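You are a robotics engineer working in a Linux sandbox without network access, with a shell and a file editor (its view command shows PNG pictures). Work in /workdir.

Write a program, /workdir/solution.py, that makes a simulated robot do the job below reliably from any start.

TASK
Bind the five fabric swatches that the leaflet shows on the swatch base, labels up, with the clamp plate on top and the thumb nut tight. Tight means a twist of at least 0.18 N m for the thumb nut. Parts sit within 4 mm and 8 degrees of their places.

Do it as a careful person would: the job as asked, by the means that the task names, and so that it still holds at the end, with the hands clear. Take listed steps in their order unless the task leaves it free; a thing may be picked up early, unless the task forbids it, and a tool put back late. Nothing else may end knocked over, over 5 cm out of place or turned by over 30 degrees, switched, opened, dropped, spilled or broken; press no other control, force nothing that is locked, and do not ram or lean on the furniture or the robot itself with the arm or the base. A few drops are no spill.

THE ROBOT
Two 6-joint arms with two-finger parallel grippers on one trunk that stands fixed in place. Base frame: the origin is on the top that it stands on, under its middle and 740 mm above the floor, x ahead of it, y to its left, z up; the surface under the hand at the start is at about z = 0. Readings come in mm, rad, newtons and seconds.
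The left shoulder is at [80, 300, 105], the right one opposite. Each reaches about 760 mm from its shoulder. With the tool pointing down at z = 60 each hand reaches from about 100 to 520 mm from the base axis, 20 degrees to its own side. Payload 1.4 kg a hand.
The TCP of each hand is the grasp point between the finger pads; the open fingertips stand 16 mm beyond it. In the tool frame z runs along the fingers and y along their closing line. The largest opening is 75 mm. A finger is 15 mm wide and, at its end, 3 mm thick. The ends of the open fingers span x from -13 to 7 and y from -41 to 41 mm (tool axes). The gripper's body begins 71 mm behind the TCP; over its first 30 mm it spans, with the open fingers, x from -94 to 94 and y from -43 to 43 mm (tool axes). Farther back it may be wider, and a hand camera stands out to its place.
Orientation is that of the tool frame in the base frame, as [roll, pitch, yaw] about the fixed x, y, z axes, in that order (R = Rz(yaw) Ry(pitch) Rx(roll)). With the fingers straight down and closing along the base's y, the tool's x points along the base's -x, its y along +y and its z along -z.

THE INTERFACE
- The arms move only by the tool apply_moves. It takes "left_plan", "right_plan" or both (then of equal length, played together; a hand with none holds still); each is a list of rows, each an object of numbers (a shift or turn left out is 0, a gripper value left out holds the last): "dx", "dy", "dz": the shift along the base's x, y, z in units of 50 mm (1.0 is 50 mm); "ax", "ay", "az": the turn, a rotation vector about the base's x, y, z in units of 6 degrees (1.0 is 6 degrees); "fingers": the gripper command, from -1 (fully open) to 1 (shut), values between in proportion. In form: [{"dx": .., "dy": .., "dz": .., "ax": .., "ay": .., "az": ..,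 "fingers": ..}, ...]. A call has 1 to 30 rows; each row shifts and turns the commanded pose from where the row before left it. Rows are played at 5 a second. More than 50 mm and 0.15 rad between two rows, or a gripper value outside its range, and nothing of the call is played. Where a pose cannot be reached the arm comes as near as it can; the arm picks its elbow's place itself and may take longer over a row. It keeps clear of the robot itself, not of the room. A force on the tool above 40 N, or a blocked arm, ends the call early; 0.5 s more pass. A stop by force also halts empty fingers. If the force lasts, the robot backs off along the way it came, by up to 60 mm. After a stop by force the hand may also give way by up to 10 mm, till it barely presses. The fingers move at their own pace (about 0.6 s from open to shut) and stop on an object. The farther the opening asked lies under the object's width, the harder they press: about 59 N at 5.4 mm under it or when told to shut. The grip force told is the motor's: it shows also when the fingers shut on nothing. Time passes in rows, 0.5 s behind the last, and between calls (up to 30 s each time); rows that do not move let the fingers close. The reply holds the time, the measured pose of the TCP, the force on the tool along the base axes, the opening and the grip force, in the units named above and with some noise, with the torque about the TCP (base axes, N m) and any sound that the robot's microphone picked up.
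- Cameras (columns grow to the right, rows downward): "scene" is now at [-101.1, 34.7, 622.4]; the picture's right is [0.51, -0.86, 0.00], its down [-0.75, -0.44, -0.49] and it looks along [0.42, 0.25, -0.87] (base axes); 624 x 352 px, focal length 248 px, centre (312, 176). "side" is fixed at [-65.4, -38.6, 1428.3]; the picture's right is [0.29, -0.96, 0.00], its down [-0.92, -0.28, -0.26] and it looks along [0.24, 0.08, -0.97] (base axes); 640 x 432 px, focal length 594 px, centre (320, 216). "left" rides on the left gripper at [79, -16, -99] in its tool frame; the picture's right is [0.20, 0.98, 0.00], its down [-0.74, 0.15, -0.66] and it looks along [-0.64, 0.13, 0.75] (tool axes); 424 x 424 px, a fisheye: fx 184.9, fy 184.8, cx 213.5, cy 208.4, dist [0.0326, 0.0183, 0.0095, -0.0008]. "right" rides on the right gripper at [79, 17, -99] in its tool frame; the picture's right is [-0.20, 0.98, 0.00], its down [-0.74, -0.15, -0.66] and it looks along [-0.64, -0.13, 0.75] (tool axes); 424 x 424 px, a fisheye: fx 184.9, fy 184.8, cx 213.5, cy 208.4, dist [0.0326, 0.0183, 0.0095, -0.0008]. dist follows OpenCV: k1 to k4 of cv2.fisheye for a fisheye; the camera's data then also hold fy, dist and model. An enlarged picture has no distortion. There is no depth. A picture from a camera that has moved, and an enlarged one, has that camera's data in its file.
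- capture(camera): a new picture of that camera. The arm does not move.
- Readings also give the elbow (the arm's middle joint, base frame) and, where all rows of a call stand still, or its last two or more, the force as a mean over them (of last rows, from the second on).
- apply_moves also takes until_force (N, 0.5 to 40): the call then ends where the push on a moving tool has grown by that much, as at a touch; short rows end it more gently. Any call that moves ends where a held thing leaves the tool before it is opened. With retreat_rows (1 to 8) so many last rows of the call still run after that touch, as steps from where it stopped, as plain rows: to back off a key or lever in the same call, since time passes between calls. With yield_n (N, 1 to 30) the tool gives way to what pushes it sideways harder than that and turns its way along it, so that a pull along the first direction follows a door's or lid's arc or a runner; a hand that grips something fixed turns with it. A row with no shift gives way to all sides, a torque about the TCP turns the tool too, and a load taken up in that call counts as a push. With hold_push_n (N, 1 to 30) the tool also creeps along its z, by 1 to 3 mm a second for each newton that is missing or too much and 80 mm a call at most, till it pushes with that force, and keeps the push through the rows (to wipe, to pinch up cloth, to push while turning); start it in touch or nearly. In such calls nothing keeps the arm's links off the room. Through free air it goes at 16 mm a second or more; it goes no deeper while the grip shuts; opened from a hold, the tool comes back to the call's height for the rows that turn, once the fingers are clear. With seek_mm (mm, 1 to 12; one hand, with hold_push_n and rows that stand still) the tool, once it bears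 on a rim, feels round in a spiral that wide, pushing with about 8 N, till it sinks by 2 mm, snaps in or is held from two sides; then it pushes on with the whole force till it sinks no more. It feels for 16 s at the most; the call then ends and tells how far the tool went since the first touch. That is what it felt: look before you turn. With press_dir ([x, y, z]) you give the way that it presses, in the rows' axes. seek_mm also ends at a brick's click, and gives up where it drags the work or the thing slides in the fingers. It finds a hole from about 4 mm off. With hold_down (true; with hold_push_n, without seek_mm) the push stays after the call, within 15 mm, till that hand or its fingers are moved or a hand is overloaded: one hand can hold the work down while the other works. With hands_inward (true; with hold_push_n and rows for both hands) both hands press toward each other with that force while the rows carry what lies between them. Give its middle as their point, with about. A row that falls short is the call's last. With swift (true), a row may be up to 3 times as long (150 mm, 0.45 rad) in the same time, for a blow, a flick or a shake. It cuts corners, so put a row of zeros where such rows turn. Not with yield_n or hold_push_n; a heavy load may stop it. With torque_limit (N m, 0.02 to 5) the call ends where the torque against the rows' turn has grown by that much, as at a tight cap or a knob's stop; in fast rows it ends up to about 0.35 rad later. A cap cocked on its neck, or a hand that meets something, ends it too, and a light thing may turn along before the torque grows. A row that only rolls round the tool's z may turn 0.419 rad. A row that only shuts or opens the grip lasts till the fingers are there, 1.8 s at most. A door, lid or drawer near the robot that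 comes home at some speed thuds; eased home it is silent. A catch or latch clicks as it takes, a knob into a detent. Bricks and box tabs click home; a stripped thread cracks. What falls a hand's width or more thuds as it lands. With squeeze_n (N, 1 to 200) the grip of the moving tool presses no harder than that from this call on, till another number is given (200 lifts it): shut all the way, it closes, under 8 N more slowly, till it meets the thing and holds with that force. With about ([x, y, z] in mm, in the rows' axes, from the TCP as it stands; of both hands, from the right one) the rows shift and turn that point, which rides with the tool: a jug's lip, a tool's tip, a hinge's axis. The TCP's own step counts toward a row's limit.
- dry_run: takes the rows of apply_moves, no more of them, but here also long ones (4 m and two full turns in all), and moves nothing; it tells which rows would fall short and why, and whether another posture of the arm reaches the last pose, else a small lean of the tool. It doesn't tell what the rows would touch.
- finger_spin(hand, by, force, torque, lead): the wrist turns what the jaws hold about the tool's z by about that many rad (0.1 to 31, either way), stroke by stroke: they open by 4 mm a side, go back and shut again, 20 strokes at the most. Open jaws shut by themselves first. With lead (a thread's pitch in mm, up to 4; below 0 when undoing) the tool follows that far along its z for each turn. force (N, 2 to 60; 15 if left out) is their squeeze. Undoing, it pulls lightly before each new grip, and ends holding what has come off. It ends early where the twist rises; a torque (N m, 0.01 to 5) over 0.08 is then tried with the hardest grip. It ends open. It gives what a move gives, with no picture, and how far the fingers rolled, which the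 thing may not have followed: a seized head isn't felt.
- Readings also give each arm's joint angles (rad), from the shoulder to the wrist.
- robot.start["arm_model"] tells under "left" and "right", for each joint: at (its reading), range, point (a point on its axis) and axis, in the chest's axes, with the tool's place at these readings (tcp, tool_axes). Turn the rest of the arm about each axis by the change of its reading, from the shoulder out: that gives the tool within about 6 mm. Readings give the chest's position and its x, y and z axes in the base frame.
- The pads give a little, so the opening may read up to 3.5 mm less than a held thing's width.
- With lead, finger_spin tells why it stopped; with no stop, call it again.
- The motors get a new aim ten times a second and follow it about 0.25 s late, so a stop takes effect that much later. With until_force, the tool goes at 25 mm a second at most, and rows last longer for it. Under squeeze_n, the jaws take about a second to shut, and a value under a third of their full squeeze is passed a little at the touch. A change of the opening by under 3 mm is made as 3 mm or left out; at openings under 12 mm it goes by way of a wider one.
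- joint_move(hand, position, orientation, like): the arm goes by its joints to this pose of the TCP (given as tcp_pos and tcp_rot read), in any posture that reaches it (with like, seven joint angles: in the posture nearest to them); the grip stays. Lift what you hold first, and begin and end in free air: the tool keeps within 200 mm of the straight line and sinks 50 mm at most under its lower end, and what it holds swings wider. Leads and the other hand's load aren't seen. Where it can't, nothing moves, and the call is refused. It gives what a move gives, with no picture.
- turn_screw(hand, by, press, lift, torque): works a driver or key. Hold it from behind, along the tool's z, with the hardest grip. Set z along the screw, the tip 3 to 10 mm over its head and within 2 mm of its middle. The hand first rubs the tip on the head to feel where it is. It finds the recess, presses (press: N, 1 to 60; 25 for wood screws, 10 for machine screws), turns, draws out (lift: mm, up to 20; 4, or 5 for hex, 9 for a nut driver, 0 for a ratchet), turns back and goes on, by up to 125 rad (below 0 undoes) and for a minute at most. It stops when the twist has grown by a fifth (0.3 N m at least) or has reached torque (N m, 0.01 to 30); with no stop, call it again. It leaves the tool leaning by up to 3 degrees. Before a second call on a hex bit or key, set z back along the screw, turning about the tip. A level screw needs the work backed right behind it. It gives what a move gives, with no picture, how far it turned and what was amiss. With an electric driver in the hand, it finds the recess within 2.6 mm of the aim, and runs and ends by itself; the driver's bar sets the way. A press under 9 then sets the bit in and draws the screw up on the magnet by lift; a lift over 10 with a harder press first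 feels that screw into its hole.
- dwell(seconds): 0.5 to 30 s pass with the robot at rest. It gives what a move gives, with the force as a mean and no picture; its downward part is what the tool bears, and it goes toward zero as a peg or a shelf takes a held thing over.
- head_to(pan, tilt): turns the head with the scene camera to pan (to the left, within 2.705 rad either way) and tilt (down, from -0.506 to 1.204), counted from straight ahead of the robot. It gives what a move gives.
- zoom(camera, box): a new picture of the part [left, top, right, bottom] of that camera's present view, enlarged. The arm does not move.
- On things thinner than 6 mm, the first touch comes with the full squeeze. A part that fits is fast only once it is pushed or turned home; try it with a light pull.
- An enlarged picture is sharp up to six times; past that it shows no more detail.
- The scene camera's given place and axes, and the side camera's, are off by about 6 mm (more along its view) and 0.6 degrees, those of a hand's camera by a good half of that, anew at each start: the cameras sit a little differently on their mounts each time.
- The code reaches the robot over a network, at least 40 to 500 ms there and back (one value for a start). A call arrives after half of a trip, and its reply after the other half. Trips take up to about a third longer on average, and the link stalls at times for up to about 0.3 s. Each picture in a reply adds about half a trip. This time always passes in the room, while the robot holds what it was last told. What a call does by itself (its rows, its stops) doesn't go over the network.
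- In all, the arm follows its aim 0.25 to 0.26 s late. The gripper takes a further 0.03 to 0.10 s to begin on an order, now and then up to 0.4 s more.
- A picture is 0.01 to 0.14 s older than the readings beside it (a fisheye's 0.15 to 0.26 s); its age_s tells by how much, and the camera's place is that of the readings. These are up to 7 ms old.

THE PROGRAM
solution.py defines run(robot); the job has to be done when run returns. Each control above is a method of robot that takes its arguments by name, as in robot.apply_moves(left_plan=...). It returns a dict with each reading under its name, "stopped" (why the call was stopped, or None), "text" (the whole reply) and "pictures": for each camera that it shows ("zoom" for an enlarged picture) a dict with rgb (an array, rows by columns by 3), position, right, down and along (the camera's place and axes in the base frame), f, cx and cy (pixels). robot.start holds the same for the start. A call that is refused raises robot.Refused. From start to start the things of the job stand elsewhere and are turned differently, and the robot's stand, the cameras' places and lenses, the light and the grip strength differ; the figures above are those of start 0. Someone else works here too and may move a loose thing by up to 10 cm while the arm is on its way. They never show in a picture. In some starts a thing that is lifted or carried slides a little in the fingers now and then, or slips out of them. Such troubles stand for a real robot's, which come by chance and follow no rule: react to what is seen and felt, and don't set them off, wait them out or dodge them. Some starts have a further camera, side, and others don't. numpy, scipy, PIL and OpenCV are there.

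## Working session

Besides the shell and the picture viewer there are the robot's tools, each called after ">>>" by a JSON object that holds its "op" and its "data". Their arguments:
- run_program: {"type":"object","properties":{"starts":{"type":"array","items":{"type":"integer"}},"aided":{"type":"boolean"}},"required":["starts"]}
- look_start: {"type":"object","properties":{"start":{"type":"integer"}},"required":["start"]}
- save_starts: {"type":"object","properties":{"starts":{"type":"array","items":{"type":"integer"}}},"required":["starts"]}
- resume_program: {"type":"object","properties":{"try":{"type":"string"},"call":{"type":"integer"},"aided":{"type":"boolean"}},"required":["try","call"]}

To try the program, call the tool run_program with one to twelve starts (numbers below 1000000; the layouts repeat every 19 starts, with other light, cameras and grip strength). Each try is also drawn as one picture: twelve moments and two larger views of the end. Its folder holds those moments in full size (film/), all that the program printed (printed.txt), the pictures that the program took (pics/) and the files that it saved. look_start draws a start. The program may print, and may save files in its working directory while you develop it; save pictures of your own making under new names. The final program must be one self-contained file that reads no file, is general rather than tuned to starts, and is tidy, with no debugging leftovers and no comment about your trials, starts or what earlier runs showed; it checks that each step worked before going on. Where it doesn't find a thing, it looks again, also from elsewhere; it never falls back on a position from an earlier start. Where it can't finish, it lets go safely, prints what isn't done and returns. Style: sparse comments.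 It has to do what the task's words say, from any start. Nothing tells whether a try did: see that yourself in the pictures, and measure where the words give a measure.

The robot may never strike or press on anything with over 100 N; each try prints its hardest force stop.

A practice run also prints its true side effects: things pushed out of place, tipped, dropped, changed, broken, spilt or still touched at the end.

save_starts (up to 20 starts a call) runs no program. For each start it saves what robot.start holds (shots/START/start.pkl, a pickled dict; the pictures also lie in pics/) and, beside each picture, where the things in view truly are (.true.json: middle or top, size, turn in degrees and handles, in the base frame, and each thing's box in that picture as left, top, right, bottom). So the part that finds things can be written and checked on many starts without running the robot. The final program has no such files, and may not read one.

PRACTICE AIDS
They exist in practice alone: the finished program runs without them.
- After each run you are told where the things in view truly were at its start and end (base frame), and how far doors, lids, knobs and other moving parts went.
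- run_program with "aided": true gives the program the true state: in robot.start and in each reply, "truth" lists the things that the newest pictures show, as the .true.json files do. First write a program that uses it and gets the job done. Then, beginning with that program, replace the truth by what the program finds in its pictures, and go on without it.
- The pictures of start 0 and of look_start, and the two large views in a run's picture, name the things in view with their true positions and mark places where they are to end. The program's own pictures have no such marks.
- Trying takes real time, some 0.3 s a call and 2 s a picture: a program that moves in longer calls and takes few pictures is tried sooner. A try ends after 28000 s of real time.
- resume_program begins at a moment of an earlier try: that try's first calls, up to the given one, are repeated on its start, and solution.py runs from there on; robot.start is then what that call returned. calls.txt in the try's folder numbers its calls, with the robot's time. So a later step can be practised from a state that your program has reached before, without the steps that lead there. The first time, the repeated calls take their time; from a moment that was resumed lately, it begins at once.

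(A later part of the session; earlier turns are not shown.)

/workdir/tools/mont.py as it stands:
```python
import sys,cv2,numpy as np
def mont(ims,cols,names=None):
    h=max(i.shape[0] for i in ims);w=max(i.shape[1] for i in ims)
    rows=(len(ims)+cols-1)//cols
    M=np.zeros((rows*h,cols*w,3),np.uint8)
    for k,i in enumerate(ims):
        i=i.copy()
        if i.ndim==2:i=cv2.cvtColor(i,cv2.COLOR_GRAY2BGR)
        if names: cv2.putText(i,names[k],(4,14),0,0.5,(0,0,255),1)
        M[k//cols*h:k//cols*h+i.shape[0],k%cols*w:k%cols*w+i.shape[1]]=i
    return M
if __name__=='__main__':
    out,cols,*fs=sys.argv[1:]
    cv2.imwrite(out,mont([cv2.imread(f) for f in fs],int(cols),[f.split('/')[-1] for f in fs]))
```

```bash
cd /workdir/runs/004_start1; sed -e "s/'truth': \[.*'pictures'/TRUTH/" printed.txt | cut -c1-900 | head -120; ls pics | tr '\n' ' '; python3 ../../tools/mont.py ../../tmp/a.png 3 $(ls pics/*.png | tail -6)
```

```text
start 0.0 [399.4, 296.2, 121.6] [-3.133, 0.007, -3.136] [0.0, -0.4, -0.7] 74.9 None ['scene', 'right', 'left', 'side']
zero 1.1 [399.5, 296.0, 121.7] [-3.133, 0.007, -3.136] [-1.1, -0.4, -0.7] 74.9 None []
time_s: 1.1
left_tcp_pos: [399.5, 296.0, 121.7]
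left_tcp_rot: [-3.133, 0.007, -3.136]
left_contact_force: [-1.1, -0.4, -0.7]
left_mean force: [-0.31, -0.49, -0.1]
left_torque: [-0.01, 0.04, -0.01]
left_width: 74.9
left_finger_force: 0.0
left_joint angles: [0.005, 0.429, 0.0, 1.312, 1.391, 1.562, 0.01]
left_elbow: [189.9, 299.1, 344.9]
right_tcp_pos: [399.8, -297.2, 130.8]
right_tcp_rot: [3.135, 0.007, 3.133]
right_contact_force: [-0.4, 0.3, 0.1]
right_mean force: [0.6, -0.05, -0.03]
right_torque: [-0.01, -0.02, 0.0]
right_width: 74.9
right_finger_force: 0.1
right_joint angles: [0.003, 0.435, 0.0, 1.271, 1.429, 1.564, 0.012]
right_elbow: [191.1, -300.0, 345.0]
left joints allow a turn about the tool's z of: [2.094, -2.094]
chest position: [0.0, -0.0, 105.0]
chest axes: [[1.0, 0.0, 0.0], [0.0, 1.0, 0.0], [0.0, 0.0, 1.0]]
head pan, tilt: [0.084, 0.935]
zero 2.3 [399.5, 296.0, 121.7] [-3.133, 0.007, -3.136] [-0.7, 1.0, -0.4] 74.9 None []
zero 3.5 [399.5, 296.0, 121.7] [-3.133, 0.007, -3.136] [-0.3, 0.4, -0.7] 74.9 None []
zero 4.8 [399.5, 296.0, 121.7] [-3.133, 0.007, -3.136] [-0.4, -0.6, -0.5] 74.9 None []
-50,-10 6.0 [348.6, 288.5, 121.5] [-3.133, -0.01, 3.14] [4.7, 1.3, 2.5] 74.9 None []
dwell 7.8 [350.2, 288.4, 120.5] [-3.133, 0.0, 3.142] [5.9, 0.4, 2.7] 74.9 None []
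+1y 8.8 [350.0, 288.8, 120.1] [-3.133, 0.0, -3.14] [6.3, -0.1, 2.1] 74.9 None []
+1y 9.8 [349.5, 289.0, 119.6] [-3.133, 0.0, -3.14] [5.8, -0.2, 1.9] 74.9 None []
+1y 10.9 [349.3, 289.1, 120.1] [-3.133, 0.002, -3.14] [7.1, 0.8, 1.8] 74.9 None []
+1y 11.9 [349.1, 289.8, 120.5] [-3.133, 0.003, -3.136] [5.9, 0.5, 1.5] 74.9 None []
+1y 13.0 [348.7, 290.7, 120.1] [-3.133, 0.0, -3.135] [5.0, -0.9, 1.1] 74.9 None []
+1y 14.0 [348.8, 292.3, 120.0] [-3.133, 0.0, -3.13] [2.6, -1.5, -1.2] 74.9 None []
-1y 15.1 [348.8, 292.1, 120.0] [-3.133, 0.0, -3.131] [-0.3, 0.0, -2.0] 74.9 None []
-1y 16.1 [348.8, 290.7, 120.4] [-3.133, 0.002, -3.135] [-2.0, 0.5, -2.1] 74.9 None []
-1y 17.1 [349.0, 290.3, 120.3] [-3.133, 0.002, -3.136] [-1.8, 0.7, -2.4] 74.9 None []
-1y 18.1 [349.5, 289.8, 120.7] [-3.133, 0.003, -3.138] [-3.6, 0.9, -2.6] 74.9 None []
-1y 19.1 [349.3, 288.9, 121.1] [-3.133, 0.004, -3.14] [-0.4, -0.4, -2.1] 74.9 None []
-1y 20.2 [349.3, 288.4, 121.2] [-3.133, 0.005, 3.141] [0.1, 0.2, -1.9] 74.9 None []
+1x 21.2 [349.6, 287.1, 121.1] [-3.133, 0.005, 3.141] [2.5, 0.8, 0.6] 74.9 None []
+1x 22.2 [350.4, 287.1, 121.6] [-3.133, 0.007, 3.141] [-5.6, 1.3, -2.9] 74.9 None []
+1x 23.2 [351.9, 286.7, 122.7] [-3.131, 0.012, -3.141] [-6.6, 1.0, -2.8] 74.9 None []
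+1x 24.2 [352.9, 286.5, 122.6] [-3.131, 0.012, -3.141] [-3.3, 0.8, -0.8] 74.9 None []
+1x 25.3 [354.4, 286.8, 122.5] [-3.131, 0.012, -3.141] [-6.6, 1.1, -2.5] 74.9 None []
+1x 26.3 [354.5, 287.0, 122.0] [-3.133, 0.011, -3.14] [-6.0, 0.1, -1.5] 74.9 None []
-1x 27.3 [354.5, 287.0, 122.0] [-3.133, 0.011, -3.14] [-5.5, 1.7, -1.4] 74.9 None []
-1x 28.3 [353.7, 286.9, 121.8] [-3.133, 0.009, -3.14] [4.3, -0.8, 1.5] 74.9 None []
-1x 29.4 [352.3, 287.1, 121.0] [-3.133, 0.005, -3.14] [7.0, 0.6, 1.8] 74.9 None []
-1x 30.4 [351.9, 287.1, 121.1] [-3.133, 0.005, -3.14] [6.2, 0.4, 2.9] 74.9 None []
-1x 31.4 [350.5, 287.0, 121.4] [-3.133, 0.005, -3.14] [6.4, 0.2, 1.7] 74.9 None []
-1x 32.4 [350.4, 287.0, 121.4] [-3.133, 0.005, -3.14] [5.4, -0.7, 2.2] 74.9 None []
+1z 33.4 [350.1, 287.1, 121.9] [-3.133, 0.005, -3.14] [3.7, 0.4, -1.0] 74.9 None []
+1z 34.5 [350.9, 287.0, 123.6] [-3.133, 0.009, -3.14] [-1.0, 0.4, -3.2] 74.9 None []
+1z 35.5 [350.3, 286.6, 124.0] [-3.133, 0.005, -3.141] [-0.5, 1.0, -2.5] 74.9 None []
+1z 36.5 [350.2, 286.8, 124.2] [-3.133, 0.005, -3.141] [2.3, 0.4, -2.5] 74.9 None []
+1z 37.5 [350.5, 286.7, 125.0] [-3.133, 0.007, -3.14] [-2.7, 0.2, -3.8] 74.9 None []
+1z 38.5 [350.0, 286.8, 125.4] [-3.133, 0.005, -3.14] [-0.5, 1.2, -3.1] 74.9 None []
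-1z 39.6 [350.1, 286.8, 125.4] [-3.133, 0.007, -3.14] [6.0, -0.2, 1.1] 74.9 None []
-1z 40.6 [350.1, 286.8, 125.4] [-3.133, 0.007, -3.14] [4.3, 0.1, 0.5] 74.9 None []
-1z 41.6 [348.8, 287.1, 123.9] [-3.133, 0.002, -3.14] [6.1, -0.1, 0.9] 74.9 None []
-1z 42.6 [348.9, 286.9, 123.7] [-3.133, 0.002, -3.14] [3.6, 0.6, 2.1] 74.9 None []
-1z 43.7 [348.9, 287.0, 123.7] [-3.133, 0.002, -3.14] [3.7, 0.0, 1.9] 74.9 None []
-1z 44.7 [347.8, 286.7, 121.5] [-3.133, -0.001, -3.141] [6.3, -0.1, 1.7] 74.9 None []
-50z 45.9 [343.6, 287.1, 72.6] [-3.133, -0.012, -3.14] [-0.4, -0.1, 1.2] 74.9 None []
taken dict_keys(['stopped', 'text', 'taken', 'truth', 'pictures'])
1.74 times; it has an f, cx and cy of its own {'position': array([268. , 270.7, 169.3]), 'right': array([-0.2054,  0.9786, -0.0094]), 'down': array([0.7333, 0.1602, 0.6608]), 'along': array([ 0.6481,  0.1289, -0.7506]), 'f': 322.1, 'cx': 215.7, 'cy': 202.6, 'age_s': 0.226, 'rgb': (424, 424, 3)}
0.53 times; it has an f, cx and cy of its own {'position': array([268. , 270.7, 169.3]), 'right': array([-0.2054,  0.9786, -0.0093]), 'down': array([0.7333, 0.1602, 0.6607]), 'along': array([ 0.648 ,  0.1289, -0.7507]), 'f': 98.8, 'cx': 211.8, 'cy': 211.8, 'age_s': 0.251, 'rgb': (424, 424, 3)}
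3.05 times; it has an f, cx and cy of its own {'position': array([268. , 270.7, 169.3]), 'right': array([-0.2054,  0.9786, -0.0093]), 'down': array([0.7334, 0.1603, 0.6606]), 'along': array([ 0.6479,  0.1289, -0.7508]), 'f': 563.4, 'cx': 226.0, 'cy': 574.5, 'age_s': 0.252, 'rgb': (424, 424, 3)}
1.58 times; it has an f, cx and cy of its own {'position': array([268. , 270.7, 169.3]), 'right': array([-0.2055,  0.9786, -0.0093]), 'down': array([0.7335, 0.1603, 0.6605]), 'along': array([ 0.6478,  0.1289, -0.7508]), 'f': 291.9, 'cx': 208.4, 'cy': 227.9, 'age_s': 0.232, 'rgb': (424, 424, 3)}
5.91 times; it has an f, cx and cy of its own {'position': array([267.9, 270.7, 169.2]), 'right': array([-0.2055,  0.9786, -0.0092]), 'down': array([0.7336, 0.1603, 0.6604]), 'along': array([ 0.6477,  0.1289, -0.7509]), 'f': 1093.6, 'cx': 221.1, 'cy': 232.9, 'age_s': 0.243, 'rgb': (424, 424, 3)}
{'stopped': None, 'text': 'left hand would fall short: row 4, 5, 6 (row 4: joint 4 at its end (1 is at the shoulder); short by 49.0 mm and 0.0 rad; no clear posture reaches the last pose from here)', 'left hand would fall short': 'row 4, 5, 6 (row 4: joint 4 at its end (1 is at the shoulder); short by 49.0 mm and 0.0 rad; no clear posture reaches the last pose from here)', TRUTH: {}}
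{'stopped': None, 'text': 'left hand would fall short: row 5, 6 (row 5: joint 6 at its end (1 is at the shoulder); short by 1.0 mm and 0.471 rad; no clear posture reaches the last pose from here)', 'left hand would fall short': 'row 5, 6 (row 5: joint 6 at its end (1 is at the shoulder); short by 1.0 mm and 0.471 rad; no clear posture reaches the last pose from here)', TRUTH: {}}
time_s: 50.9
left_tcp_pos: [348.0, 287.1, 70.9]
left_tcp_rot: [-3.133, 0.007, -3.14]
left_contact_force: [0.1, -0.5, 1.4]
left_torque: [0.01, 0.05, -0.02]
left_width: 74.9
left_finger_force: 0.0
left_joint angles: [0.035, 0.243, 0.0, 1.768, 1.126, 1.562, 0.037]
left_elbow: [142.8, 297.0, 361.0]
right_tcp_pos: [399.7, -297.2, 130.8]
right_tcp_rot: [3.135, 0.007, 3.133]
right_contact_force: [0.1, -0.3, 0.2]
right_torque: [-0.02, 0.03, -0.03]
right_width: 74.9
right_finger_force: 0.1
right_joint angles: [0.003, 0.435, 0.0, 1.271, 1.429, 1.564, 0.012]
right_elbow: [191.1, -300.0, 345.0]
chest position: [0.0, -0.0, 105.0]
chest axes: [[1.0, 0.0, 0.0], [0.0, 1.0, 0.0], [0.0, 0.0, 1.0]]
head pan, tilt: [0.0, 1.098] []
Traceback (most recent call last):
  File "solution.py", line 31, in run
    r=robot.joint_move(hand='left',position=[200,450,200],orientation=[3.14159,0,3.14159+0.8]);print(r['text'])
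Refused: it found no way there; nothing moved
000_left.json 000_left.png 000_right.json 000_right.png 000_scene.json 000_scene.png 000_side.json 000_side.png 052_left.json 052_left.png 053_zoom.json 053_zoom.png 054_zoom.json 054_zoom.png 055_zoom.json 055_zoom.png 057_zoom.json 057_zoom.png 058_zoom.json 058_zoom.png 
```

View /workdir/tmp/a.png

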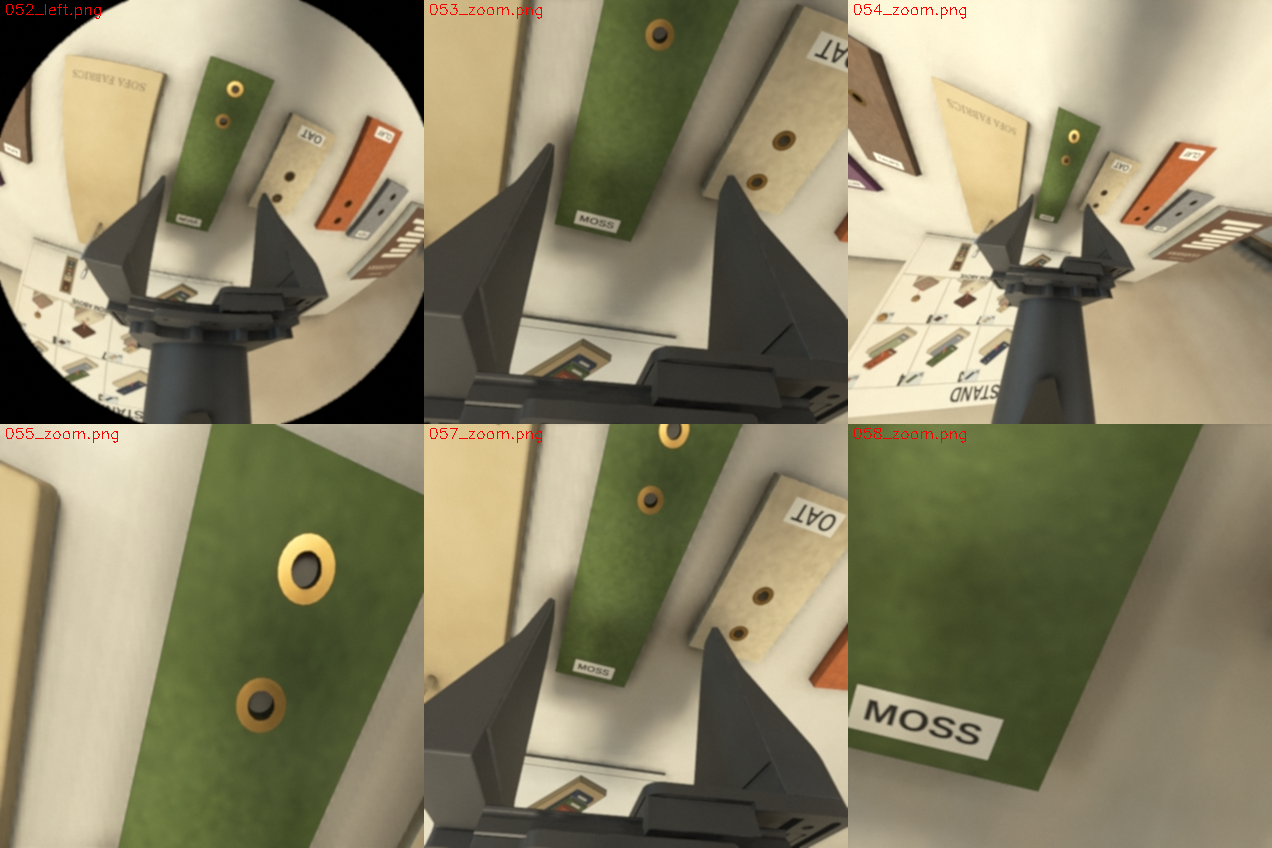

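```bash
mkdir -p /workdir/src /workdir/exp; cd /workdir; cat > exp/lib0.py <<'E'
import math, pickle
import cv2
import numpy as np
from scipy.spatial.transform import Rotation as Rot

def rot(v): return Rot.from_rotvec(np.asarray(v,float)).as_matrix()
def rotvec(R): return Rot.from_matrix(R).as_rotvec()
def rx(a): c,s=math.cos(a),math.sin(a); return np.array([[1,0,0],[0,c,-s],[0,s,c]])
def ry(a): c,s=math.cos(a),math.sin(a); return np.array([[c,0,s],[0,1,0],[-s,0,c]])
def rz(a): c,s=math.cos(a),math.sin(a); return np.array([[c,-s,0],[s,c,0],[0,0,1]])
def pose(p=(0,0,0),R=None):
    T=np.eye(4);T[:3,3]=p
    if R is not None:T[:3,:3]=R
    return T
def inv(T): return pose(-T[:3,:3].T@T[:3,3],T[:3,:3].T)
def apply(T,P): return np.asarray(P,float)@T[:3,:3].T+T[:3,3]
def wrap(a): return (a+math.pi)%(2*math.pi)-math.pi
DOWN=np.diag([-1.,1,-1])
LO=np.array([-2.583,-1.536,0.035,-1.536,0.035,-2.059]);HI=np.array([3.019,2.059,3.054,1.536,3.107,2.059])
SG={'left':1,'right':-1}
def frames(h,q):
    s=SG[h];F=[]
    T=pose((60,300*s,105),rz(-s*q[0]));F.append(T)
    T=T@pose((20,0,0),ry(q[1]));F.append(T)
    T=T@pose((0,0,264),ry(q[2]-math.pi/2));F.append(T)
    T=T@pose((245,0,60),ry(q[3]-math.pi/2));F.append(T)
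    T=T@pose((0,0,-74),rx(s*(q[4]-math.pi/2)));F.append(T)
    T=T@pose((0,0,0),rz(s*q[5]));F.append(T)
    F.append(T@pose((-44,0,-166.3),DOWN))
    return F
def fk(h,q): return frames(h,q)[-1]
def ik(h,T,margin=0.0):
    s=SG[h];R=T[:3,:3]@DOWN
    w=T[:3,3]+R@(44,0,166.3)-(60,300*s,105)
    az=math.atan2(w[1],w[0]);M=rz(-az)@R
    pitch=math.atan2(M[0,2],M[2,2]);side=-math.asin(max(-1,min(1,M[1,2])));roll=math.atan2(M[1,0],M[1,1])
    x=math.hypot(w[0],w[1])-20+74*math.sin(pitch);z=w[2]+74*math.cos(pitch)
    a,b=264,math.hypot(245,60);d=math.hypot(x,z)
    if not abs(a-b)+1<d<a+b-1:return None
    q1=math.atan2(x,z)-math.acos((a*a+d*d-b*b)/(2*a*d))
    q2=math.pi-math.acos((a*a+b*b-d*d)/(2*a*b))+math.atan2(60,245)
    q=np.array([-s*az,q1,q2,pitch+math.pi-q1-q2,math.pi/2+s*side,s*roll])
    return q if (q>LO+margin).all() and (q<HI-margin).all() else None
def tool(p,yaw=0,tilt=0,lean=0): return pose(p,rz(yaw)@ry(-tilt)@rx(lean)@DOWN)

class Rob:
    def __init__(s,robot): s.r=robot;s.last=robot.start;s.log=[]
    def q(s,h): return np.delete(np.array(s.last[h+'_joint angles']),2)
    def T(s,h): return pose(s.last[h+'_tcp_pos'],Rot.from_euler('xyz',s.last[h+'_tcp_rot']).as_matrix())
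    def rows(s,Ts):
        out=[]
        for A,B in zip(Ts,Ts[1:]):
            d=(B[:3,3]-A[:3,3])/50;a=rotvec(B[:3,:3]@A[:3,:3].T)/math.radians(6)
            out.append(dict(zip(('dx','dy','dz','ax','ay','az'),map(float,[*d,*a]))))
        return out
    def play(s,h,rows,**kw):
        for i in range(0,len(rows),30):
            s.last=s.r.apply_moves(**{h+'_plan':rows[i:i+30]},**kw)
            if s.last['stopped']: print('STOP',s.last['stopped']);break
        return s.last
    def line(s,h,T,step=25,turn=0.12,rest=2,**kw):
        A=s.T(h);v=rotvec(T[:3,:3]@A[:3,:3].T);d=T[:3,3]-A[:3,3]
        n=max(1,math.ceil(np.linalg.norm(d)/step),math.ceil(np.linalg.norm(v)/turn))
        return s.play(h,s.rows([pose(A[:3,3]+d*k/n,rot(v*k/n)@A[:3,:3]) for k in range(n+1)])+[{}]*rest,**kw)
    def joints(s,h,q,rest=2):
        q0=s.q(h)
        for n in range(1,200):
            Ts=[fk(h,q0+(q-q0)*k/n) for k in range(n+1)];R=s.rows(Ts)
            if all(math.hypot(r['dx'],r['dy'],r['dz'])<.7 and math.hypot(r['ax'],r['ay'],r['az'])<1.3 for r in R):break
        return s.play(h,R+[{}]*rest)
    def fingers(s,h,w,**kw): return s.play(h,[{'fingers':float(np.clip(1-2*w/75,-1,1))}]+[{}],**kw)
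    def show(s,h,tag=''):
        r=s.last;print(tag,r['time_s'],r[h+'_tcp_pos'],r[h+'_tcp_rot'],'F',r.get(h+'_mean force',r[h+'_contact_force']),'M',r[h+'_torque'],'w',r[h+'_width'],r[h+'_finger_force'],r['stopped'])
    def snap(s,cam,box=None,tag=''):
        r=s.r.capture(camera=cam) if box is None else s.r.zoom(camera=cam,box=[int(b) for b in box])
        p=r['pictures'][cam if box is None else 'zoom']
        s.log.append(dict(tag=tag,cam=cam,box=box,pic=p,truth=r.get('truth'),read={k:v for k,v in s.last.items() if k not in('pictures','truth','text')}))
        return p
    def save(s): pickle.dump(s.log,open('log.pkl','wb'))

class Cam:
    def __init__(s,pic):
        R=np.column_stack([pic['right'],pic['down'],pic['along']]);u,_,vt=np.linalg.svd(R)
        s.T=pose(pic['position'],u@vt);s.f=np.array([pic['f'],pic.get('fy',pic['f'])]);s.c=np.array([pic['cx'],pic['cy']])
        s.k=pic.get('dist');s.rgb=pic['rgb']
    def local(s,P):
        if s.k is None: return P[...,:2]/np.maximum(P[...,2:],1e-3)*s.f+s.c
        r=np.hypot(P[...,0],P[...,1])+1e-9;t=np.arctan2(r,P[...,2]);t2=t*t;k=s.k
        return P[...,:2]*(t*(1+t2*(k[0]+t2*(k[1]+t2*(k[2]+t2*k[3]))))/r)[...,None]*s.f+s.c
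    def project(s,P): return s.local(apply(inv(s.T),P))
E
cat > exp/e1.py <<'E'
def run(robot):
    R=Rob(robot)
    for h in SG: print(np.round(fk(h,R.q(h))-R.T(h),3),ik(h,R.T(h)),R.q(h))
    T={t['name']:t for t in robot.start['truth']}
    rng=np.random.default_rng(1)
    for h,name in (('left','green swatch'),('right','blue swatch')):
        s=SG[h]
        n=0
        while n<26:
            p=np.array([rng.uniform(230,450),s*rng.uniform(60,420),rng.uniform(115,150)])
            az=math.atan2(p[1]-300*s,p[0]-60)
            G=tool(p,az+rng.uniform(-1.7,1.7),rng.uniform(-.1,.35),rng.uniform(-.1,.1))
            q=ik(h,G,0.03)
            if q is None: continue
            q0=R.q(h)
            if min(fk(h,q0+(q-q0)*t)[2,3] for t in np.linspace(0,1,9))<112: continue
            if max(fk(h,q0+(q-q0)*t)[0,3] for t in np.linspace(0,1,9))>460: continue
            R.joints(h,q,rest=6);R.show(h,str(n));R.snap(h,tag=f'{h}{n}');R.snap(h,[80,30,344,270],tag=f'{h}{n}')
            n+=1
        R.joints(h,np.array([-0.6,0,1.6,1.4,1.57,0]))
    R.save()
E
cat exp/lib0.py exp/e1.py > solution.py
```

```text
(no output)
```

>>> {"op": "run_program", "data": {"starts": [1], "aided": true}}

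```text
start 1: the program ran to its end; ended at 281 s after 161 calls; force stops 0; side effects: none; picture: runs/005_start1/film.png
truly, at the start (base frame, mm): swatch base middle [392.0, 166.0, 44.0], turned -98.0 degrees; blue swatch middle [330.0, -156.0, 5.0], turned -91.0 degrees; green swatch middle [345.0, 281.0, 5.0], turned 85.0 degrees; orange swatch middle [322.0, 467.0, 5.0], turned -84.0 degrees; brown swatch middle [311.0, 39.0, 5.0], turned 75.0 degrees; cream swatch middle [334.0, 368.0, 5.0], turned -94.0 degrees; clamp plate middle [363.0, -270.0, 5.0], turned 83.0 degrees; thumb nut middle [217.0, -285.0, 7.0], turned -3.0 degrees; pink catalogue middle [404.0, -405.0, 9.0], turned -93.0 degrees; purple swatch middle [354.0, -70.0, 5.0], turned 90.0 degrees; grey swatch middle [354.0, 550.0, 5.0], turned 90.0 degrees; leaflet middle [665.0, 166.0, 133.0], turned -91.0 degrees; brown catalogue middle [414.0, 705.0, 9.0], turned -86.0 degrees
truly, at the end (base frame, mm): swatch base middle [392.0, 166.0, 44.0], turned -98.0 degrees; blue swatch middle [330.0, -156.0, 5.0], turned -91.0 degrees; green swatch middle [345.0, 281.0, 5.0], turned 85.0 degrees; orange swatch middle [322.0, 467.0, 5.0], turned -84.0 degrees; brown swatch middle [311.0, 39.0, 5.0], turned 75.0 degrees; cream swatch middle [334.0, 368.0, 5.0], turned -94.0 degrees; clamp plate middle [363.0, -270.0, 5.0], turned 83.0 degrees; thumb nut middle [217.0, -285.0, 7.0], turned -3.0 degrees; pink catalogue middle [404.0, -405.0, 9.0], turned -93.0 degrees; grey swatch middle [354.0, 550.0, 5.0], turned 90.0 degrees; brown catalogue middle [414.0, 705.0, 9.0], turned -86.0 degrees; purple swatch middle [354.0, -70.0, 5.0], turned 90.0 degrees
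8, 0.249, -2.84] F [1.23, 1.11, 0.19] M [0.02, 0.13, 0.07] w 74.9 0.1 None
5 168.3 [420.9, -324.7, 135.6] [-3.105, 0.272, 2.354] F [-6.94, -0.26, -3.04] M [0.06, -0.05, 0.07] w 74.9 0.1 None
6 173.3 [246.2, -406.6, 133.0] [3.136, 0.127, -2.745] F [1.63, -0.42, 0.48] M [-0.01, 0.03, -0.08] w 74.9 0.1 None
7 178.3 [235.2, -124.4, 136.7] [3.04, -0.016, -2.119] F [-3.94, -3.32, -2.91] M [0.09, -0.02, 0.09] w 74.9 0.1 None
8 182.1 [262.7, -246.4, 122.4] [-3.073, 0.021, -2.145] F [0.56, 0.25, 0.2] M [0.05, 0.07, -0.06] w 74.9 0.0 None
9 185.9 [243.9, -125.8, 122.2] [3.07, 0.099, -2.222] F [-3.74, -2.68, -1.94] M [-0.03, -0.05, 0.05] w 74.9 0.0 None
10 191.0 [438.1, -345.9, 140.1] [-3.056, 0.321, -2.112] F [-2.7, 0.49, -0.57] M [-0.04, 0.04, -0.09] w 74.9 0.0 None
11 195.8 [258.3, -186.1, 116.9] [-3.105, 0.029, -2.271] F [3.81, 2.68, 1.57] M [0.06, -0.01, 0.07] w 74.9 0.2 None
12 199.3 [292.2, -98.5, 139.1] [-3.038, 0.166, -1.932] F [-3.83, -3.64, -2.66] M [-0.02, 0.02, -0.08] w 74.9 0.1 None
13 204.9 [326.3, -303.5, 121.0] [-3.07, -0.082, 2.747] F [-5.15, -0.19, -1.95] M [0.02, -0.1, 0.04] w 74.9 0.0 None
14 211.2 [276.2, -213.0, 132.1] [-3.042, 0.03, -1.461] F [3.41, 2.07, 2.18] M [-0.05, 0.03, -0.07] w 74.9 0.1 None
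15 215.4 [412.1, -80.6, 119.7] [-3.096, 0.238, -1.004] F [-6.46, -3.65, -3.1] M [-0.02, -0.05, -0.04] w 74.9 0.0 None
16 219.6 [254.0, -197.5, 125.0] [-3.077, 0.1, -1.389] F [3.36, 0.86, 1.89] M [-0.01, 0.07, 0.06] w 74.9 0.0 None
17 227.2 [437.7, -284.3, 121.7] [-3.058, 0.103, 1.869] F [-8.19, -0.19, -3.07] M [0.05, -0.02, 0.02] w 74.9 0.0 None
18 233.8 [368.3, -284.6, 114.0] [3.056, 0.248, -2.061] F [5.29, -0.44, 1.35] M [-0.05, 0.05, -0.09] w 74.9 0.0 None
19 241.0 [378.0, -306.7, 122.5] [3.053, -0.065, 1.513] F [4.5, -0.8, 0.79] M [0.08, 0.03, 0.08] w 74.9 0.1 None
20 247.4 [372.6, -401.7, 124.9] [-3.077, -0.055, -2.604] F [-6.39, 0.68, -2.64] M [0.09, -0.05, -0.05] w 74.9 0.1 None
21 251.7 [289.0, -259.5, 132.4] [3.137, 0.072, -2.944] F [4.19, 0.27, 2.23] M [-0.08, 0.05, 0.07] w 74.9 0.0 None
22 257.1 [444.7, -223.1, 150.5] [3.114, 0.077, 1.824] F [-7.75, -1.14, -3.76] M [0.11, -0.09, 0.02] w 74.9 0.0 None
23 265.9 [365.3, -154.1, 126.0] [3.122, 0.194, -1.185] F [5.11, 1.92, 1.61] M [-0.08, 0.05, -0.04] w 74.9 0.0 None
24 272.5 [243.4, -75.0, 122.9] [-3.025, 0.333, 2.807] F [2.67, 3.52, 1.36] M [0.0, 0.09, 0.04] w 74.9 0.1 None
25 276.5 [314.4, -83.1, 138.2] [-3.065, -0.045, 2.316] F [-4.93, -3.59, -2.82] M [-0.01, -0.06, 0.1] w 74.9 0.1 None
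```

```bash
cd /workdir/runs/005_start1; head -14 printed.txt; python3 - <<'E'
import pickle,sys,cv2
sys.path.insert(0,'/workdir/tools');from mont import mont
L=pickle.load(open('log.pkl','rb'))
k=[0,1,4,5,10,11,20,21,52,53,66,67]
cv2.imwrite('/workdir/tmp/a.png',mont([L[i]['pic']['rgb'][:,:,::-1] for i in k],4,[L[i]['tag'] for i in k]))
E
```

```text
[[ 0.     0.001  0.003  0.332]
 [ 0.001  0.    -0.     0.199]
 [-0.003 -0.     0.     0.41 ]
 [ 0.     0.     0.     0.   ]] [0.00557654 0.43001    1.31259588 1.39189124 1.56228239 0.01116933] [0.005 0.429 1.312 1.391 1.562 0.01 ]
[[-0.     0.    -0.002 -0.595]
 [ 0.    -0.     0.    -0.124]
 [ 0.002  0.    -0.    -0.45 ]
 [ 0.     0.     0.     0.   ]] [0.0034907  0.43525327 1.26841604 1.4308442  1.56428874 0.01208331] [0.003 0.435 1.271 1.431 1.564 0.012]
0 4.7 [342.4, 401.5, 119.4] [-3.133, 0.034, -1.276] F [1.99, 0.51, -0.15] M [-0.06, 0.02, -0.07] w 74.9 0.1 None
1 14.2 [412.7, 209.9, 135.8] [3.138, 0.234, 1.294] F [-5.35, 1.77, -2.88] M [0.04, -0.05, 0.05] w 74.9 0.1 None
2 20.0 [301.2, 342.1, 122.9] [-3.108, -0.036, -3.133] F [4.95, 0.33, 1.84] M [-0.06, 0.05, -0.05] w 74.9 0.0 None
3 25.0 [272.8, 154.9, 141.8] [3.056, 0.122, 1.817] F [3.29, -2.94, 2.19] M [-0.01, 0.14, 0.01] w 74.9 0.1 None
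4 29.7 [442.3, 320.5, 134.7] [3.032, -0.014, 2.429] F [-7.59, 0.55, -3.21] M [-0.07, -0.07, 0.0] w 74.9 0.0 None
5 34.3 [343.2, 101.2, 135.6] [3.06, 0.155, -2.824] F [5.85, -4.23, 2.6] M [-0.04, 0.07, -0.04] w 74.9 0.0 None
```

View /workdir/tmp/a.png

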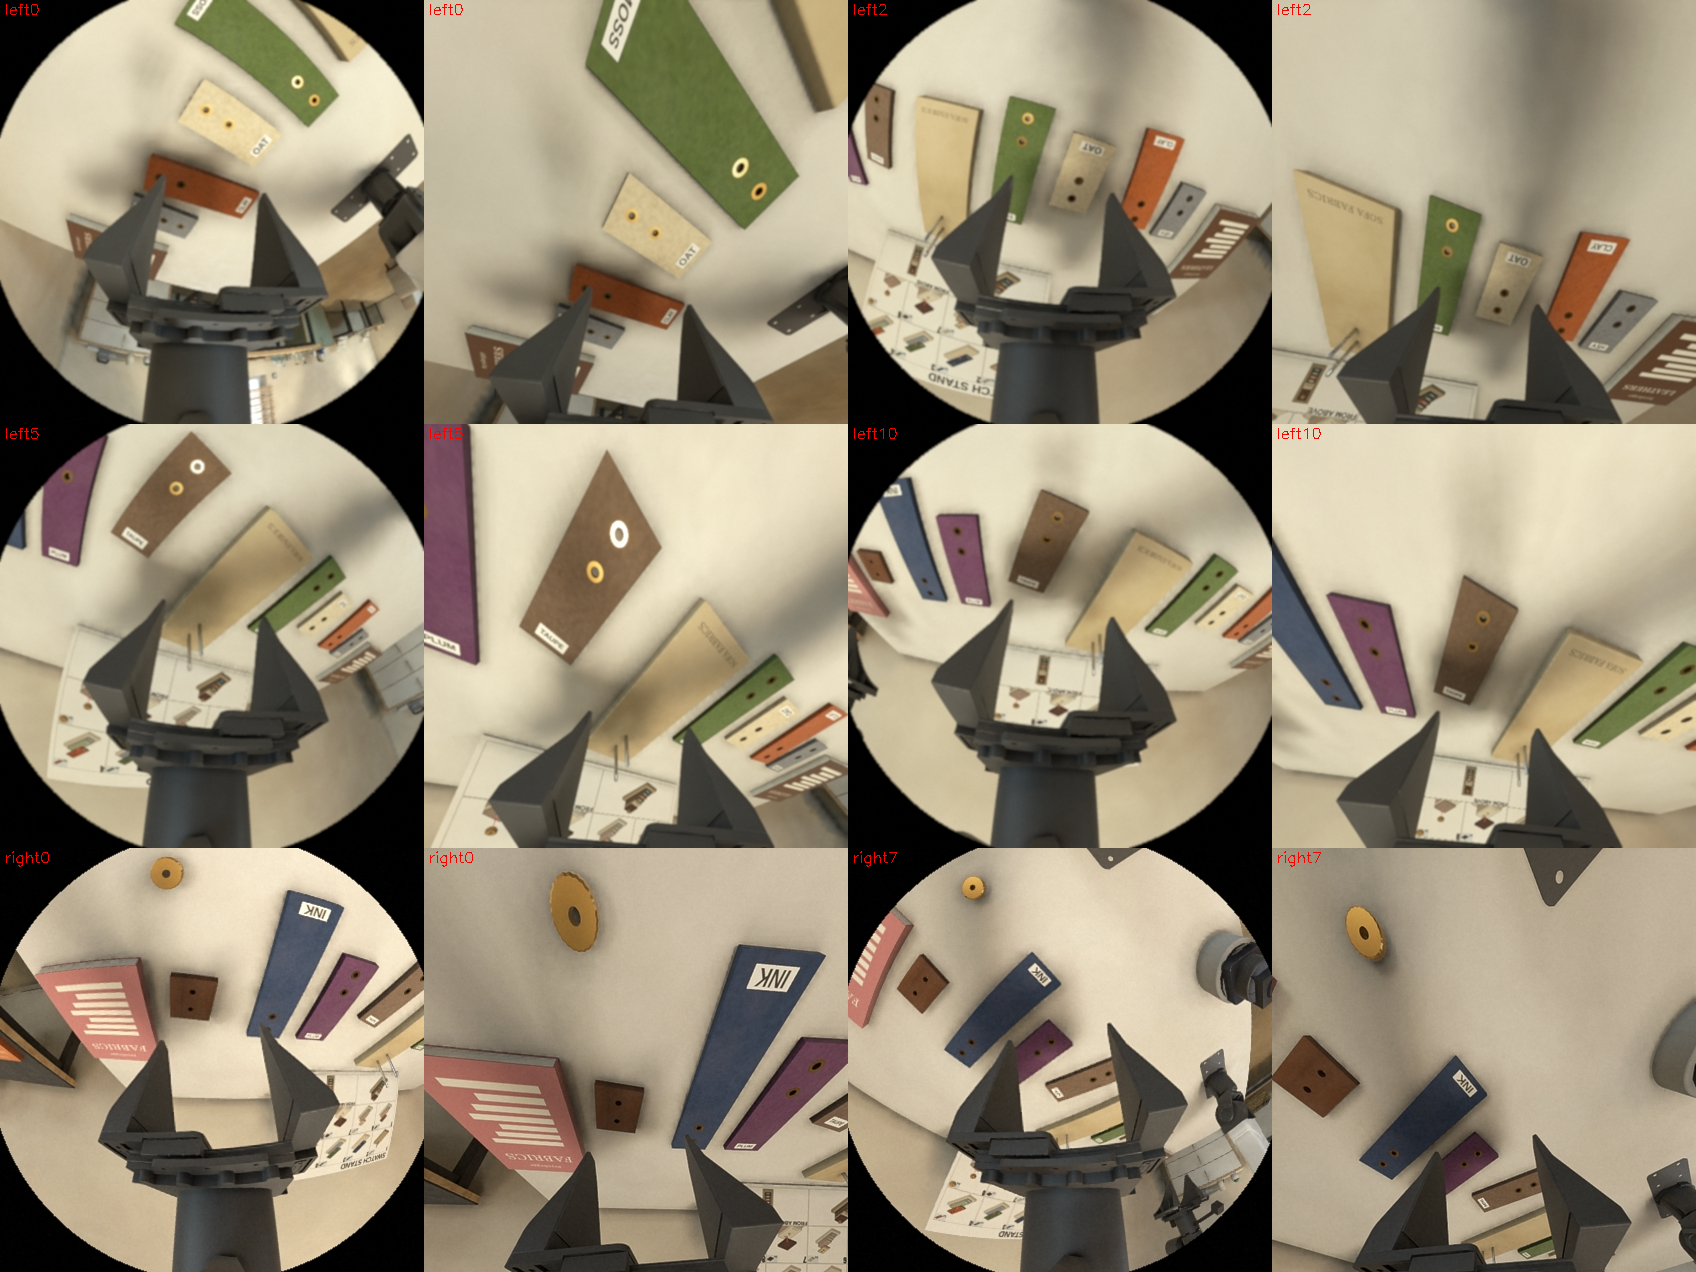

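```bash
cd /workdir; cat > exp/off.py <<'E'
import sys,pickle
sys.path[:0]=['/workdir/exp','/workdir/tools']
from lib0 import *
from mont import mont
from scipy.optimize import least_squares
np.set_printoptions(precision=2,suppress=True,linewidth=170)
def box_edges(lo,hi,c,step=6,top_all=False):
    lo=np.array(lo,float);hi=np.array(hi,float);P=[];D=[]
    vis=lambda ax,side: c[ax]>hi[ax] if side else c[ax]<lo[ax]
    for ax in range(3):
        a,b=[k for k in range(3) if k!=ax]
        for sa in (0,1):
            for sb in (0,1):
                va,vb=vis(a,sa),vis(b,sb)
                if va==vb: continue
                n=max(1,int((hi[ax]-lo[ax])/step));t=lo[ax]+(hi[ax]-lo[ax])*(np.arange(n)+.5)/n
                p=np.zeros((n,3));p[:,ax]=t;p[:,a]=(lo,hi)[sa][a];p[:,b]=(lo,hi)[sb][b]
                P.append(p);D.append(np.tile(np.eye(3)[ax],(n,1)))
    return np.vstack(P),np.vstack(D)
def measure(img,uv,n,R,sig=None):
    s=np.arange(-R-1,R+1.01,.5);t=np.stack([-n[:,1],n[:,0]],1)
    prof=0
    for k in (-1.5,-.5,.5,1.5):
        g=(uv[:,None]+s[None,:,None]*n[:,None]+k*t[:,None]).astype(np.float32)
        prof=prof+cv2.remap(img,g[...,0],g[...,1],cv2.INTER_LINEAR,borderMode=cv2.BORDER_REPLICATE)/4
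    G=np.linalg.norm(prof[:,2:]-prof[:,:-2],axis=2);s=s[1:-1]
    G=cv2.GaussianBlur(G,(5,1),1)
    W=G*np.exp(-.5*(s/(sig or R))**2)
    pk=np.zeros_like(G,bool);pk[:,1:-1]=(G[:,1:-1]>=G[:,2:])&(G[:,1:-1]>G[:,:-2])
    i=np.clip(np.argmax(W*pk,1),1,len(s)-2);r=np.arange(len(i))
    a,b,c=G[r,i-1],G[r,i],G[r,i+1]
    return s[i]+.25*(a-c)/np.minimum(a-2*b+c,-1e-6).clip(-1e9,-1e-6)*(pk[r,i]),b*pk[r,i]
def objpose(t): return pose((t['centre'][0],t['centre'][1],0),rz(math.radians(t['yaw'])))
def delta(T,x): return T@pose(x[:3],rot(x[3:6]))
E
cat > exp/cal1.py <<'E'
from off import *
L=pickle.load(open(sys.argv[1]+'/log.pkl','rb'))
T={}
for l in L:
    for t in l['truth']: T[t['name']]=t
names=[n for n in T if 'swatch' in n or 'plate' in n]
def gmask(h):
    ims=np.array([l['pic']['rgb'] for l in L if l['cam']==h and l['box'] is None]).astype(np.float32).mean(3)
    m=(np.percentile(ims,80,axis=0)<100).astype(np.uint8)
    return cv2.dilate(m,np.ones((9,9),np.uint8))
M={h:gmask(h) for h in SG}
O={n:objpose(T[n]) for n in names}
def dims(n):
    s=T[n]['size'];return (-s[0]/2,-s[1]/2,0),(s[0]/2,s[1]/2,12 if 'base' in n else 10)
def collect(cam,fish,h,R,sig=None,skip=()):
    img=cv2.GaussianBlur(cam.rgb.astype(np.float32),(0,0),.6);out=[]
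    for n in names:
        if n in skip: continue
        P,D=box_edges(*dims(n),apply(inv(O[n]),cam.T[:3,3]))
        W=apply(O[n],P);uv=cam.project(W);t=cam.project(apply(O[n],P+D*.5))-uv;t/=np.linalg.norm(t,axis=1)[:,None]+1e-9
        nn=np.stack([t[:,1],-t[:,0]],1)
        fu=fish.local(apply(inv(cam.T),W)).round().astype(int).clip(0,423)
        ok=(uv>4).all(1)&(uv<419).all(1)&(M[h][fu[:,1],fu[:,0]]==0)&(np.linalg.norm(W-cam.T[:3,3],axis=1)<400)
        if ok.sum()<3: continue
        d,g=measure(img,uv[ok],nn[ok],R,sig);k=g>3
        out.append((n,P[ok][k],(uv[ok]+d[:,None]*nn[ok])[k],nn[ok][k],g[k]))
    return out
def resid(cam,Tc,obs,O):
    return np.concatenate([((cam.local(apply(inv(Tc)@O[n],P))-uv)*nn).sum(1) for n,P,uv,nn,g in obs])
res=[];ims=[];prev={h:np.zeros(6) for h in SG}
for a,b in zip(L[::2],L[1::2]):
    h=a['cam'];f=Cam(a['pic']);z=Cam(b['pic']);T0=f.T.copy();best=None
    for x0 in [prev[h],np.zeros(6)]+[np.r_[0,0,0,v] for v in np.vstack([np.eye(3),-np.eye(3)])[[0,1,3,4]]*.06]:
        x=x0.copy()
        for R in (14,9,6,4,3):
            f.T=delta(T0,x);obs=collect(f,f,h,R)
            x=least_squares(lambda x:np.r_[resid(f,delta(T0,x),obs,O),x[:3]/20],x,loss='cauchy',f_scale=R/5,x_scale=[1,1,1,.004,.004,.004],max_nfev=8).x
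        sc=(abs(resid(f,delta(T0,x),obs,O))<.7).sum()
        if best is None or sc>best[0]: best=(sc,x,len(resid(f,delta(T0,x),obs,O)))
        if sc>.7*best[2]: break
    x=best[1];prev[h]=x;f.T=z.T=delta(T0,x)
    res.append(dict(h=h,T0=T0,x=x,f=f,z=z,read=a['read'],of=collect(f,f,h,2.5),oz=collect(z,f,h,3)))
    print(a['tag'],best[0],best[2],x[:3],np.degrees(x[3:]))
for it in range(6):
    for r in res:
        r['x']=least_squares(lambda x:np.r_[resid(r['f'],delta(r['T0'],x),r['of'],O),resid(r['z'],delta(r['T0'],x),r['oz'],O)],r['x'],loss='cauchy',f_scale=.4,x_scale=[1,1,1,.004,.004,.004],max_nfev=8).x
        r['f'].T=r['z'].T=delta(r['T0'],r['x'])
    for n in names:
        def fn(x):
            o={n:delta(O[n],np.r_[x[:2],0,0,0,x[2]])};e=[]
            for r in res:
                for c,k in (('f','of'),('z','oz')):
                    ob=[u for u in r[k] if u[0]==n]
                    if ob:e.append(resid(r[c],r[c].T,ob,o))
            return np.concatenate(e+[x*.01])
        s=least_squares(fn,np.zeros(3),loss='cauchy',f_scale=.4,x_scale=[1,1,.01],max_nfev=6);x=s.x
        O[n]=delta(O[n],np.r_[x[:2],0,0,0,x[2]])
        if it==5:print(n,O[n][:3,3],T[n]['centre'],np.median(abs(s.fun)))
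    for r in res: r['of']=collect(r['f'],r['f'],r['h'],2.5);r['oz']=collect(r['z'],r['f'],r['h'],3)
pickle.dump((res,O,T,M),open(sys.argv[1]+'/cal.pkl','wb'))
E
cd exp; time python3 cal1.py ../runs/005_start1
```

```text
left0 223 239 [-5.36 -4.12 -5.07] [-0.02  2.33  0.63]
left1 161 247 [ 1.89 -4.55 -2.01] [ 0.67 -0.54 -3.3 ]
left2 276 352 [-5.92  7.62 -0.71] [ 2.56  0.86 -0.83]
left3 213 290 [ 5.83 -1.95 -4.17] [ 2.33 -0.42 -2.08]
left4 235 291 [0.94 6.8  2.16] [ 3.01 -0.34 -1.72]
left5 238 320 [-1.51  5.98  5.65] [1.97 2.2  1.11]
left6 193 241 [ 2.22  1.66 -2.24] [ 1.74 -0.98 -2.9 ]
left7 333 422 [ 2.96  3.11 -0.09] [ 2.44  1.08 -0.44]
left8 236 250 [-4.84  1.81 -4.34] [ 1.19  1.37 -0.03]
left9 240 302 [1.14 1.97 6.34] [0.35 1.9  1.06]
left10 350 413 [4.23 0.47 2.34] [1.16 1.69 0.94]
left11 191 239 [-3.98 -3.79 -0.91] [-0.34  1.74 -0.24]
left12 185 243 [-1.98 -0.64  0.03] [ 1.89 -0.25 -2.55]
left13 191 274 [-6.09  4.17 -0.31] [ 1.91  0.64 -1.63]
left14 216 264 [ 0.51 -8.24 -4.3 ] [ 0.13 -1.16 -2.9 ]
left15 239 287 [-6.05  0.37 -0.26] [1.21 1.78 0.86]
left16 226 301 [-0.21  7.06  2.13] [ 3.29  0.64 -1.87]
left17 160 233 [  2.42 -11.13  -2.43] [-0.19 -1.12 -2.61]
left18 201 285 [7.82 3.05 1.23] [ 3.45  0.23 -1.3 ]
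left19 306 367 [-4.57  6.77  0.58] [ 2.79  0.66 -1.25]
left20 229 308 [ 6.43  1.06 -4.34] [ 2.83 -0.3  -1.98]
left21 301 402 [-1.    6.67  0.51] [ 2.37  1.14 -0.82]
left22 237 286 [-8.51  1.75 -2.48] [1.6  2.37 0.51]
left23 185 247 [-10.75   1.01   1.04] [0.12 3.23 0.91]
left24 283 372 [-1.27  5.99 -0.18] [ 2.7  -0.   -1.24]
left25 279 304 [-7.55  3.55 -1.66] [ 1.95  0.53 -1.36]
right0 241 241 [-0.8   2.03 -3.38] [ 0.57  0.42 -3.  ]
right1 178 178 [-4.77  4.34 -4.9 ] [ 1.56  1.56 -1.73]
right2 199 199 [-0.63  3.73 -3.2 ] [ 1.1   0.65 -2.95]
right3 147 148 [ 1.09  0.61 -6.2 ] [ 0.16  0.07 -2.87]
right4 276 276 [-1.37  0.59 -2.1 ] [-0.2   0.19 -3.4 ]
right5 47 48 [-6.66  2.48 -2.72] [ 0.21  2.06 -2.01]
right6 58 60 [-5.06  5.   -1.62] [ 1.65  2.   -2.01]
right7 220 221 [-1.73  4.21 -3.18] [ 0.76  0.1  -3.17]
right8 160 160 [-2.32  4.25 -5.18] [ 1.23  0.66 -2.5 ]
right9 215 215 [-2.37  3.61 -3.8 ] [ 0.95  0.1  -3.3 ]
right10 163 163 [-1.14  4.74 -3.72] [ 1.8   1.2  -1.64]
right11 187 187 [-2.71  5.14 -4.06] [ 1.14  0.56 -2.98]
right12 243 243 [-2.9   4.35 -3.82] [ 1.47  0.44 -3.  ]
right13 159 162 [ 1.17  1.62 -4.86] [-0.42  0.21 -2.83]
right14 193 194 [-4.29  6.49 -6.06] [ 2.23  1.37 -1.88]
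right15 237 250 [-6.19  3.83 -4.2 ] [ 2.04  2.14 -0.93]
right16 206 209 [-4.52  5.22 -5.68] [ 2.05  1.4  -1.86]
right17 60 76 [ 4.11  4.57 -1.18] [ 0.45  0.06 -2.89]
right18 175 175 [-3.08  4.35 -4.4 ] [ 1.82  1.15 -1.66]
right19 87 104 [-3.02 -5.02 -5.46] [-1.83  1.03 -2.54]
right20 130 130 [-1.41  4.07 -5.91] [ 1.01  0.82 -2.1 ]
right21 207 207 [-0.45  3.07 -3.81] [ 0.56  0.1  -3.08]
right22 148 158 [-4.7   1.13 -4.59] [-0.73  1.66 -2.07]
right23 238 238 [-5.23  3.98 -5.84] [ 1.99  1.83 -1.17]
right24 275 279 [-0.29 -1.14  0.83] [-1.77  0.76 -3.03]
right25 258 265 [ 1.04 -1.81 -1.25] [-2.04  0.89 -2.5 ]
swatch base [391.51 165.96   0.  ] [392.0, 166.0, 44.0] 0.4925456773878658
blue swatch [ 329.7  -156.18    0.  ] [330.0, -156.0, 5.0] 0.15474884333269584
green swatch [345.27 281.02   0.  ] [345.0, 281.0, 5.0] 0.256334093278238
orange swatch [321.76 467.38   0.  ] [322.0, 467.0, 5.0] 0.20875002151692212
brown swatch [311.4   39.05   0.  ] [311.0, 39.0, 5.0] 0.2103230607462147
cream swatch [334.16 367.77   0.  ] [334.0, 368.0, 5.0] 0.2627942543802333
clamp plate [ 363.13 -270.04    0.  ] [363.0, -270.0, 5.0] 0.14833142976159652
grey swatch [354.27 551.     0.  ] [354.0, 550.0, 5.0] 0.17007509017313954
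purple swatch [353.93 -69.82   0.  ] [354.0, -70.0, 5.0] 0.16577243697896166
real	0m16.048s
user	0m14.297s
sys	0m0.364s
```

```bash
cd /workdir/exp; cat > cal2.py <<'E'
from off import *
res,O,T,M=pickle.load(open('../runs/005_start1/cal.pkl','rb'))
ims=[]
for i in (2,5,10,7,26,33):
    r=res[i];z=r['z'];im=cv2.resize(z.rgb[:,:,::-1],None,fx=1.5,fy=1.5)
    for n,P,uv,nn,g in r['oz']:
        u=z.project(apply(O[n],P));e=((u-uv)*nn).sum(1)
        for p,q,ee in zip(u,uv,e):
            cv2.circle(im,tuple(((p+.5)*1.5-.5).round().astype(int)),1,(0,255,0) if abs(ee)<.6 else (0,0,255),-1)
    ims.append(im)
cv2.imwrite('../tmp/a.png',mont(ims,3))
E
python3 cal2.py
```

```text
(no output)
```

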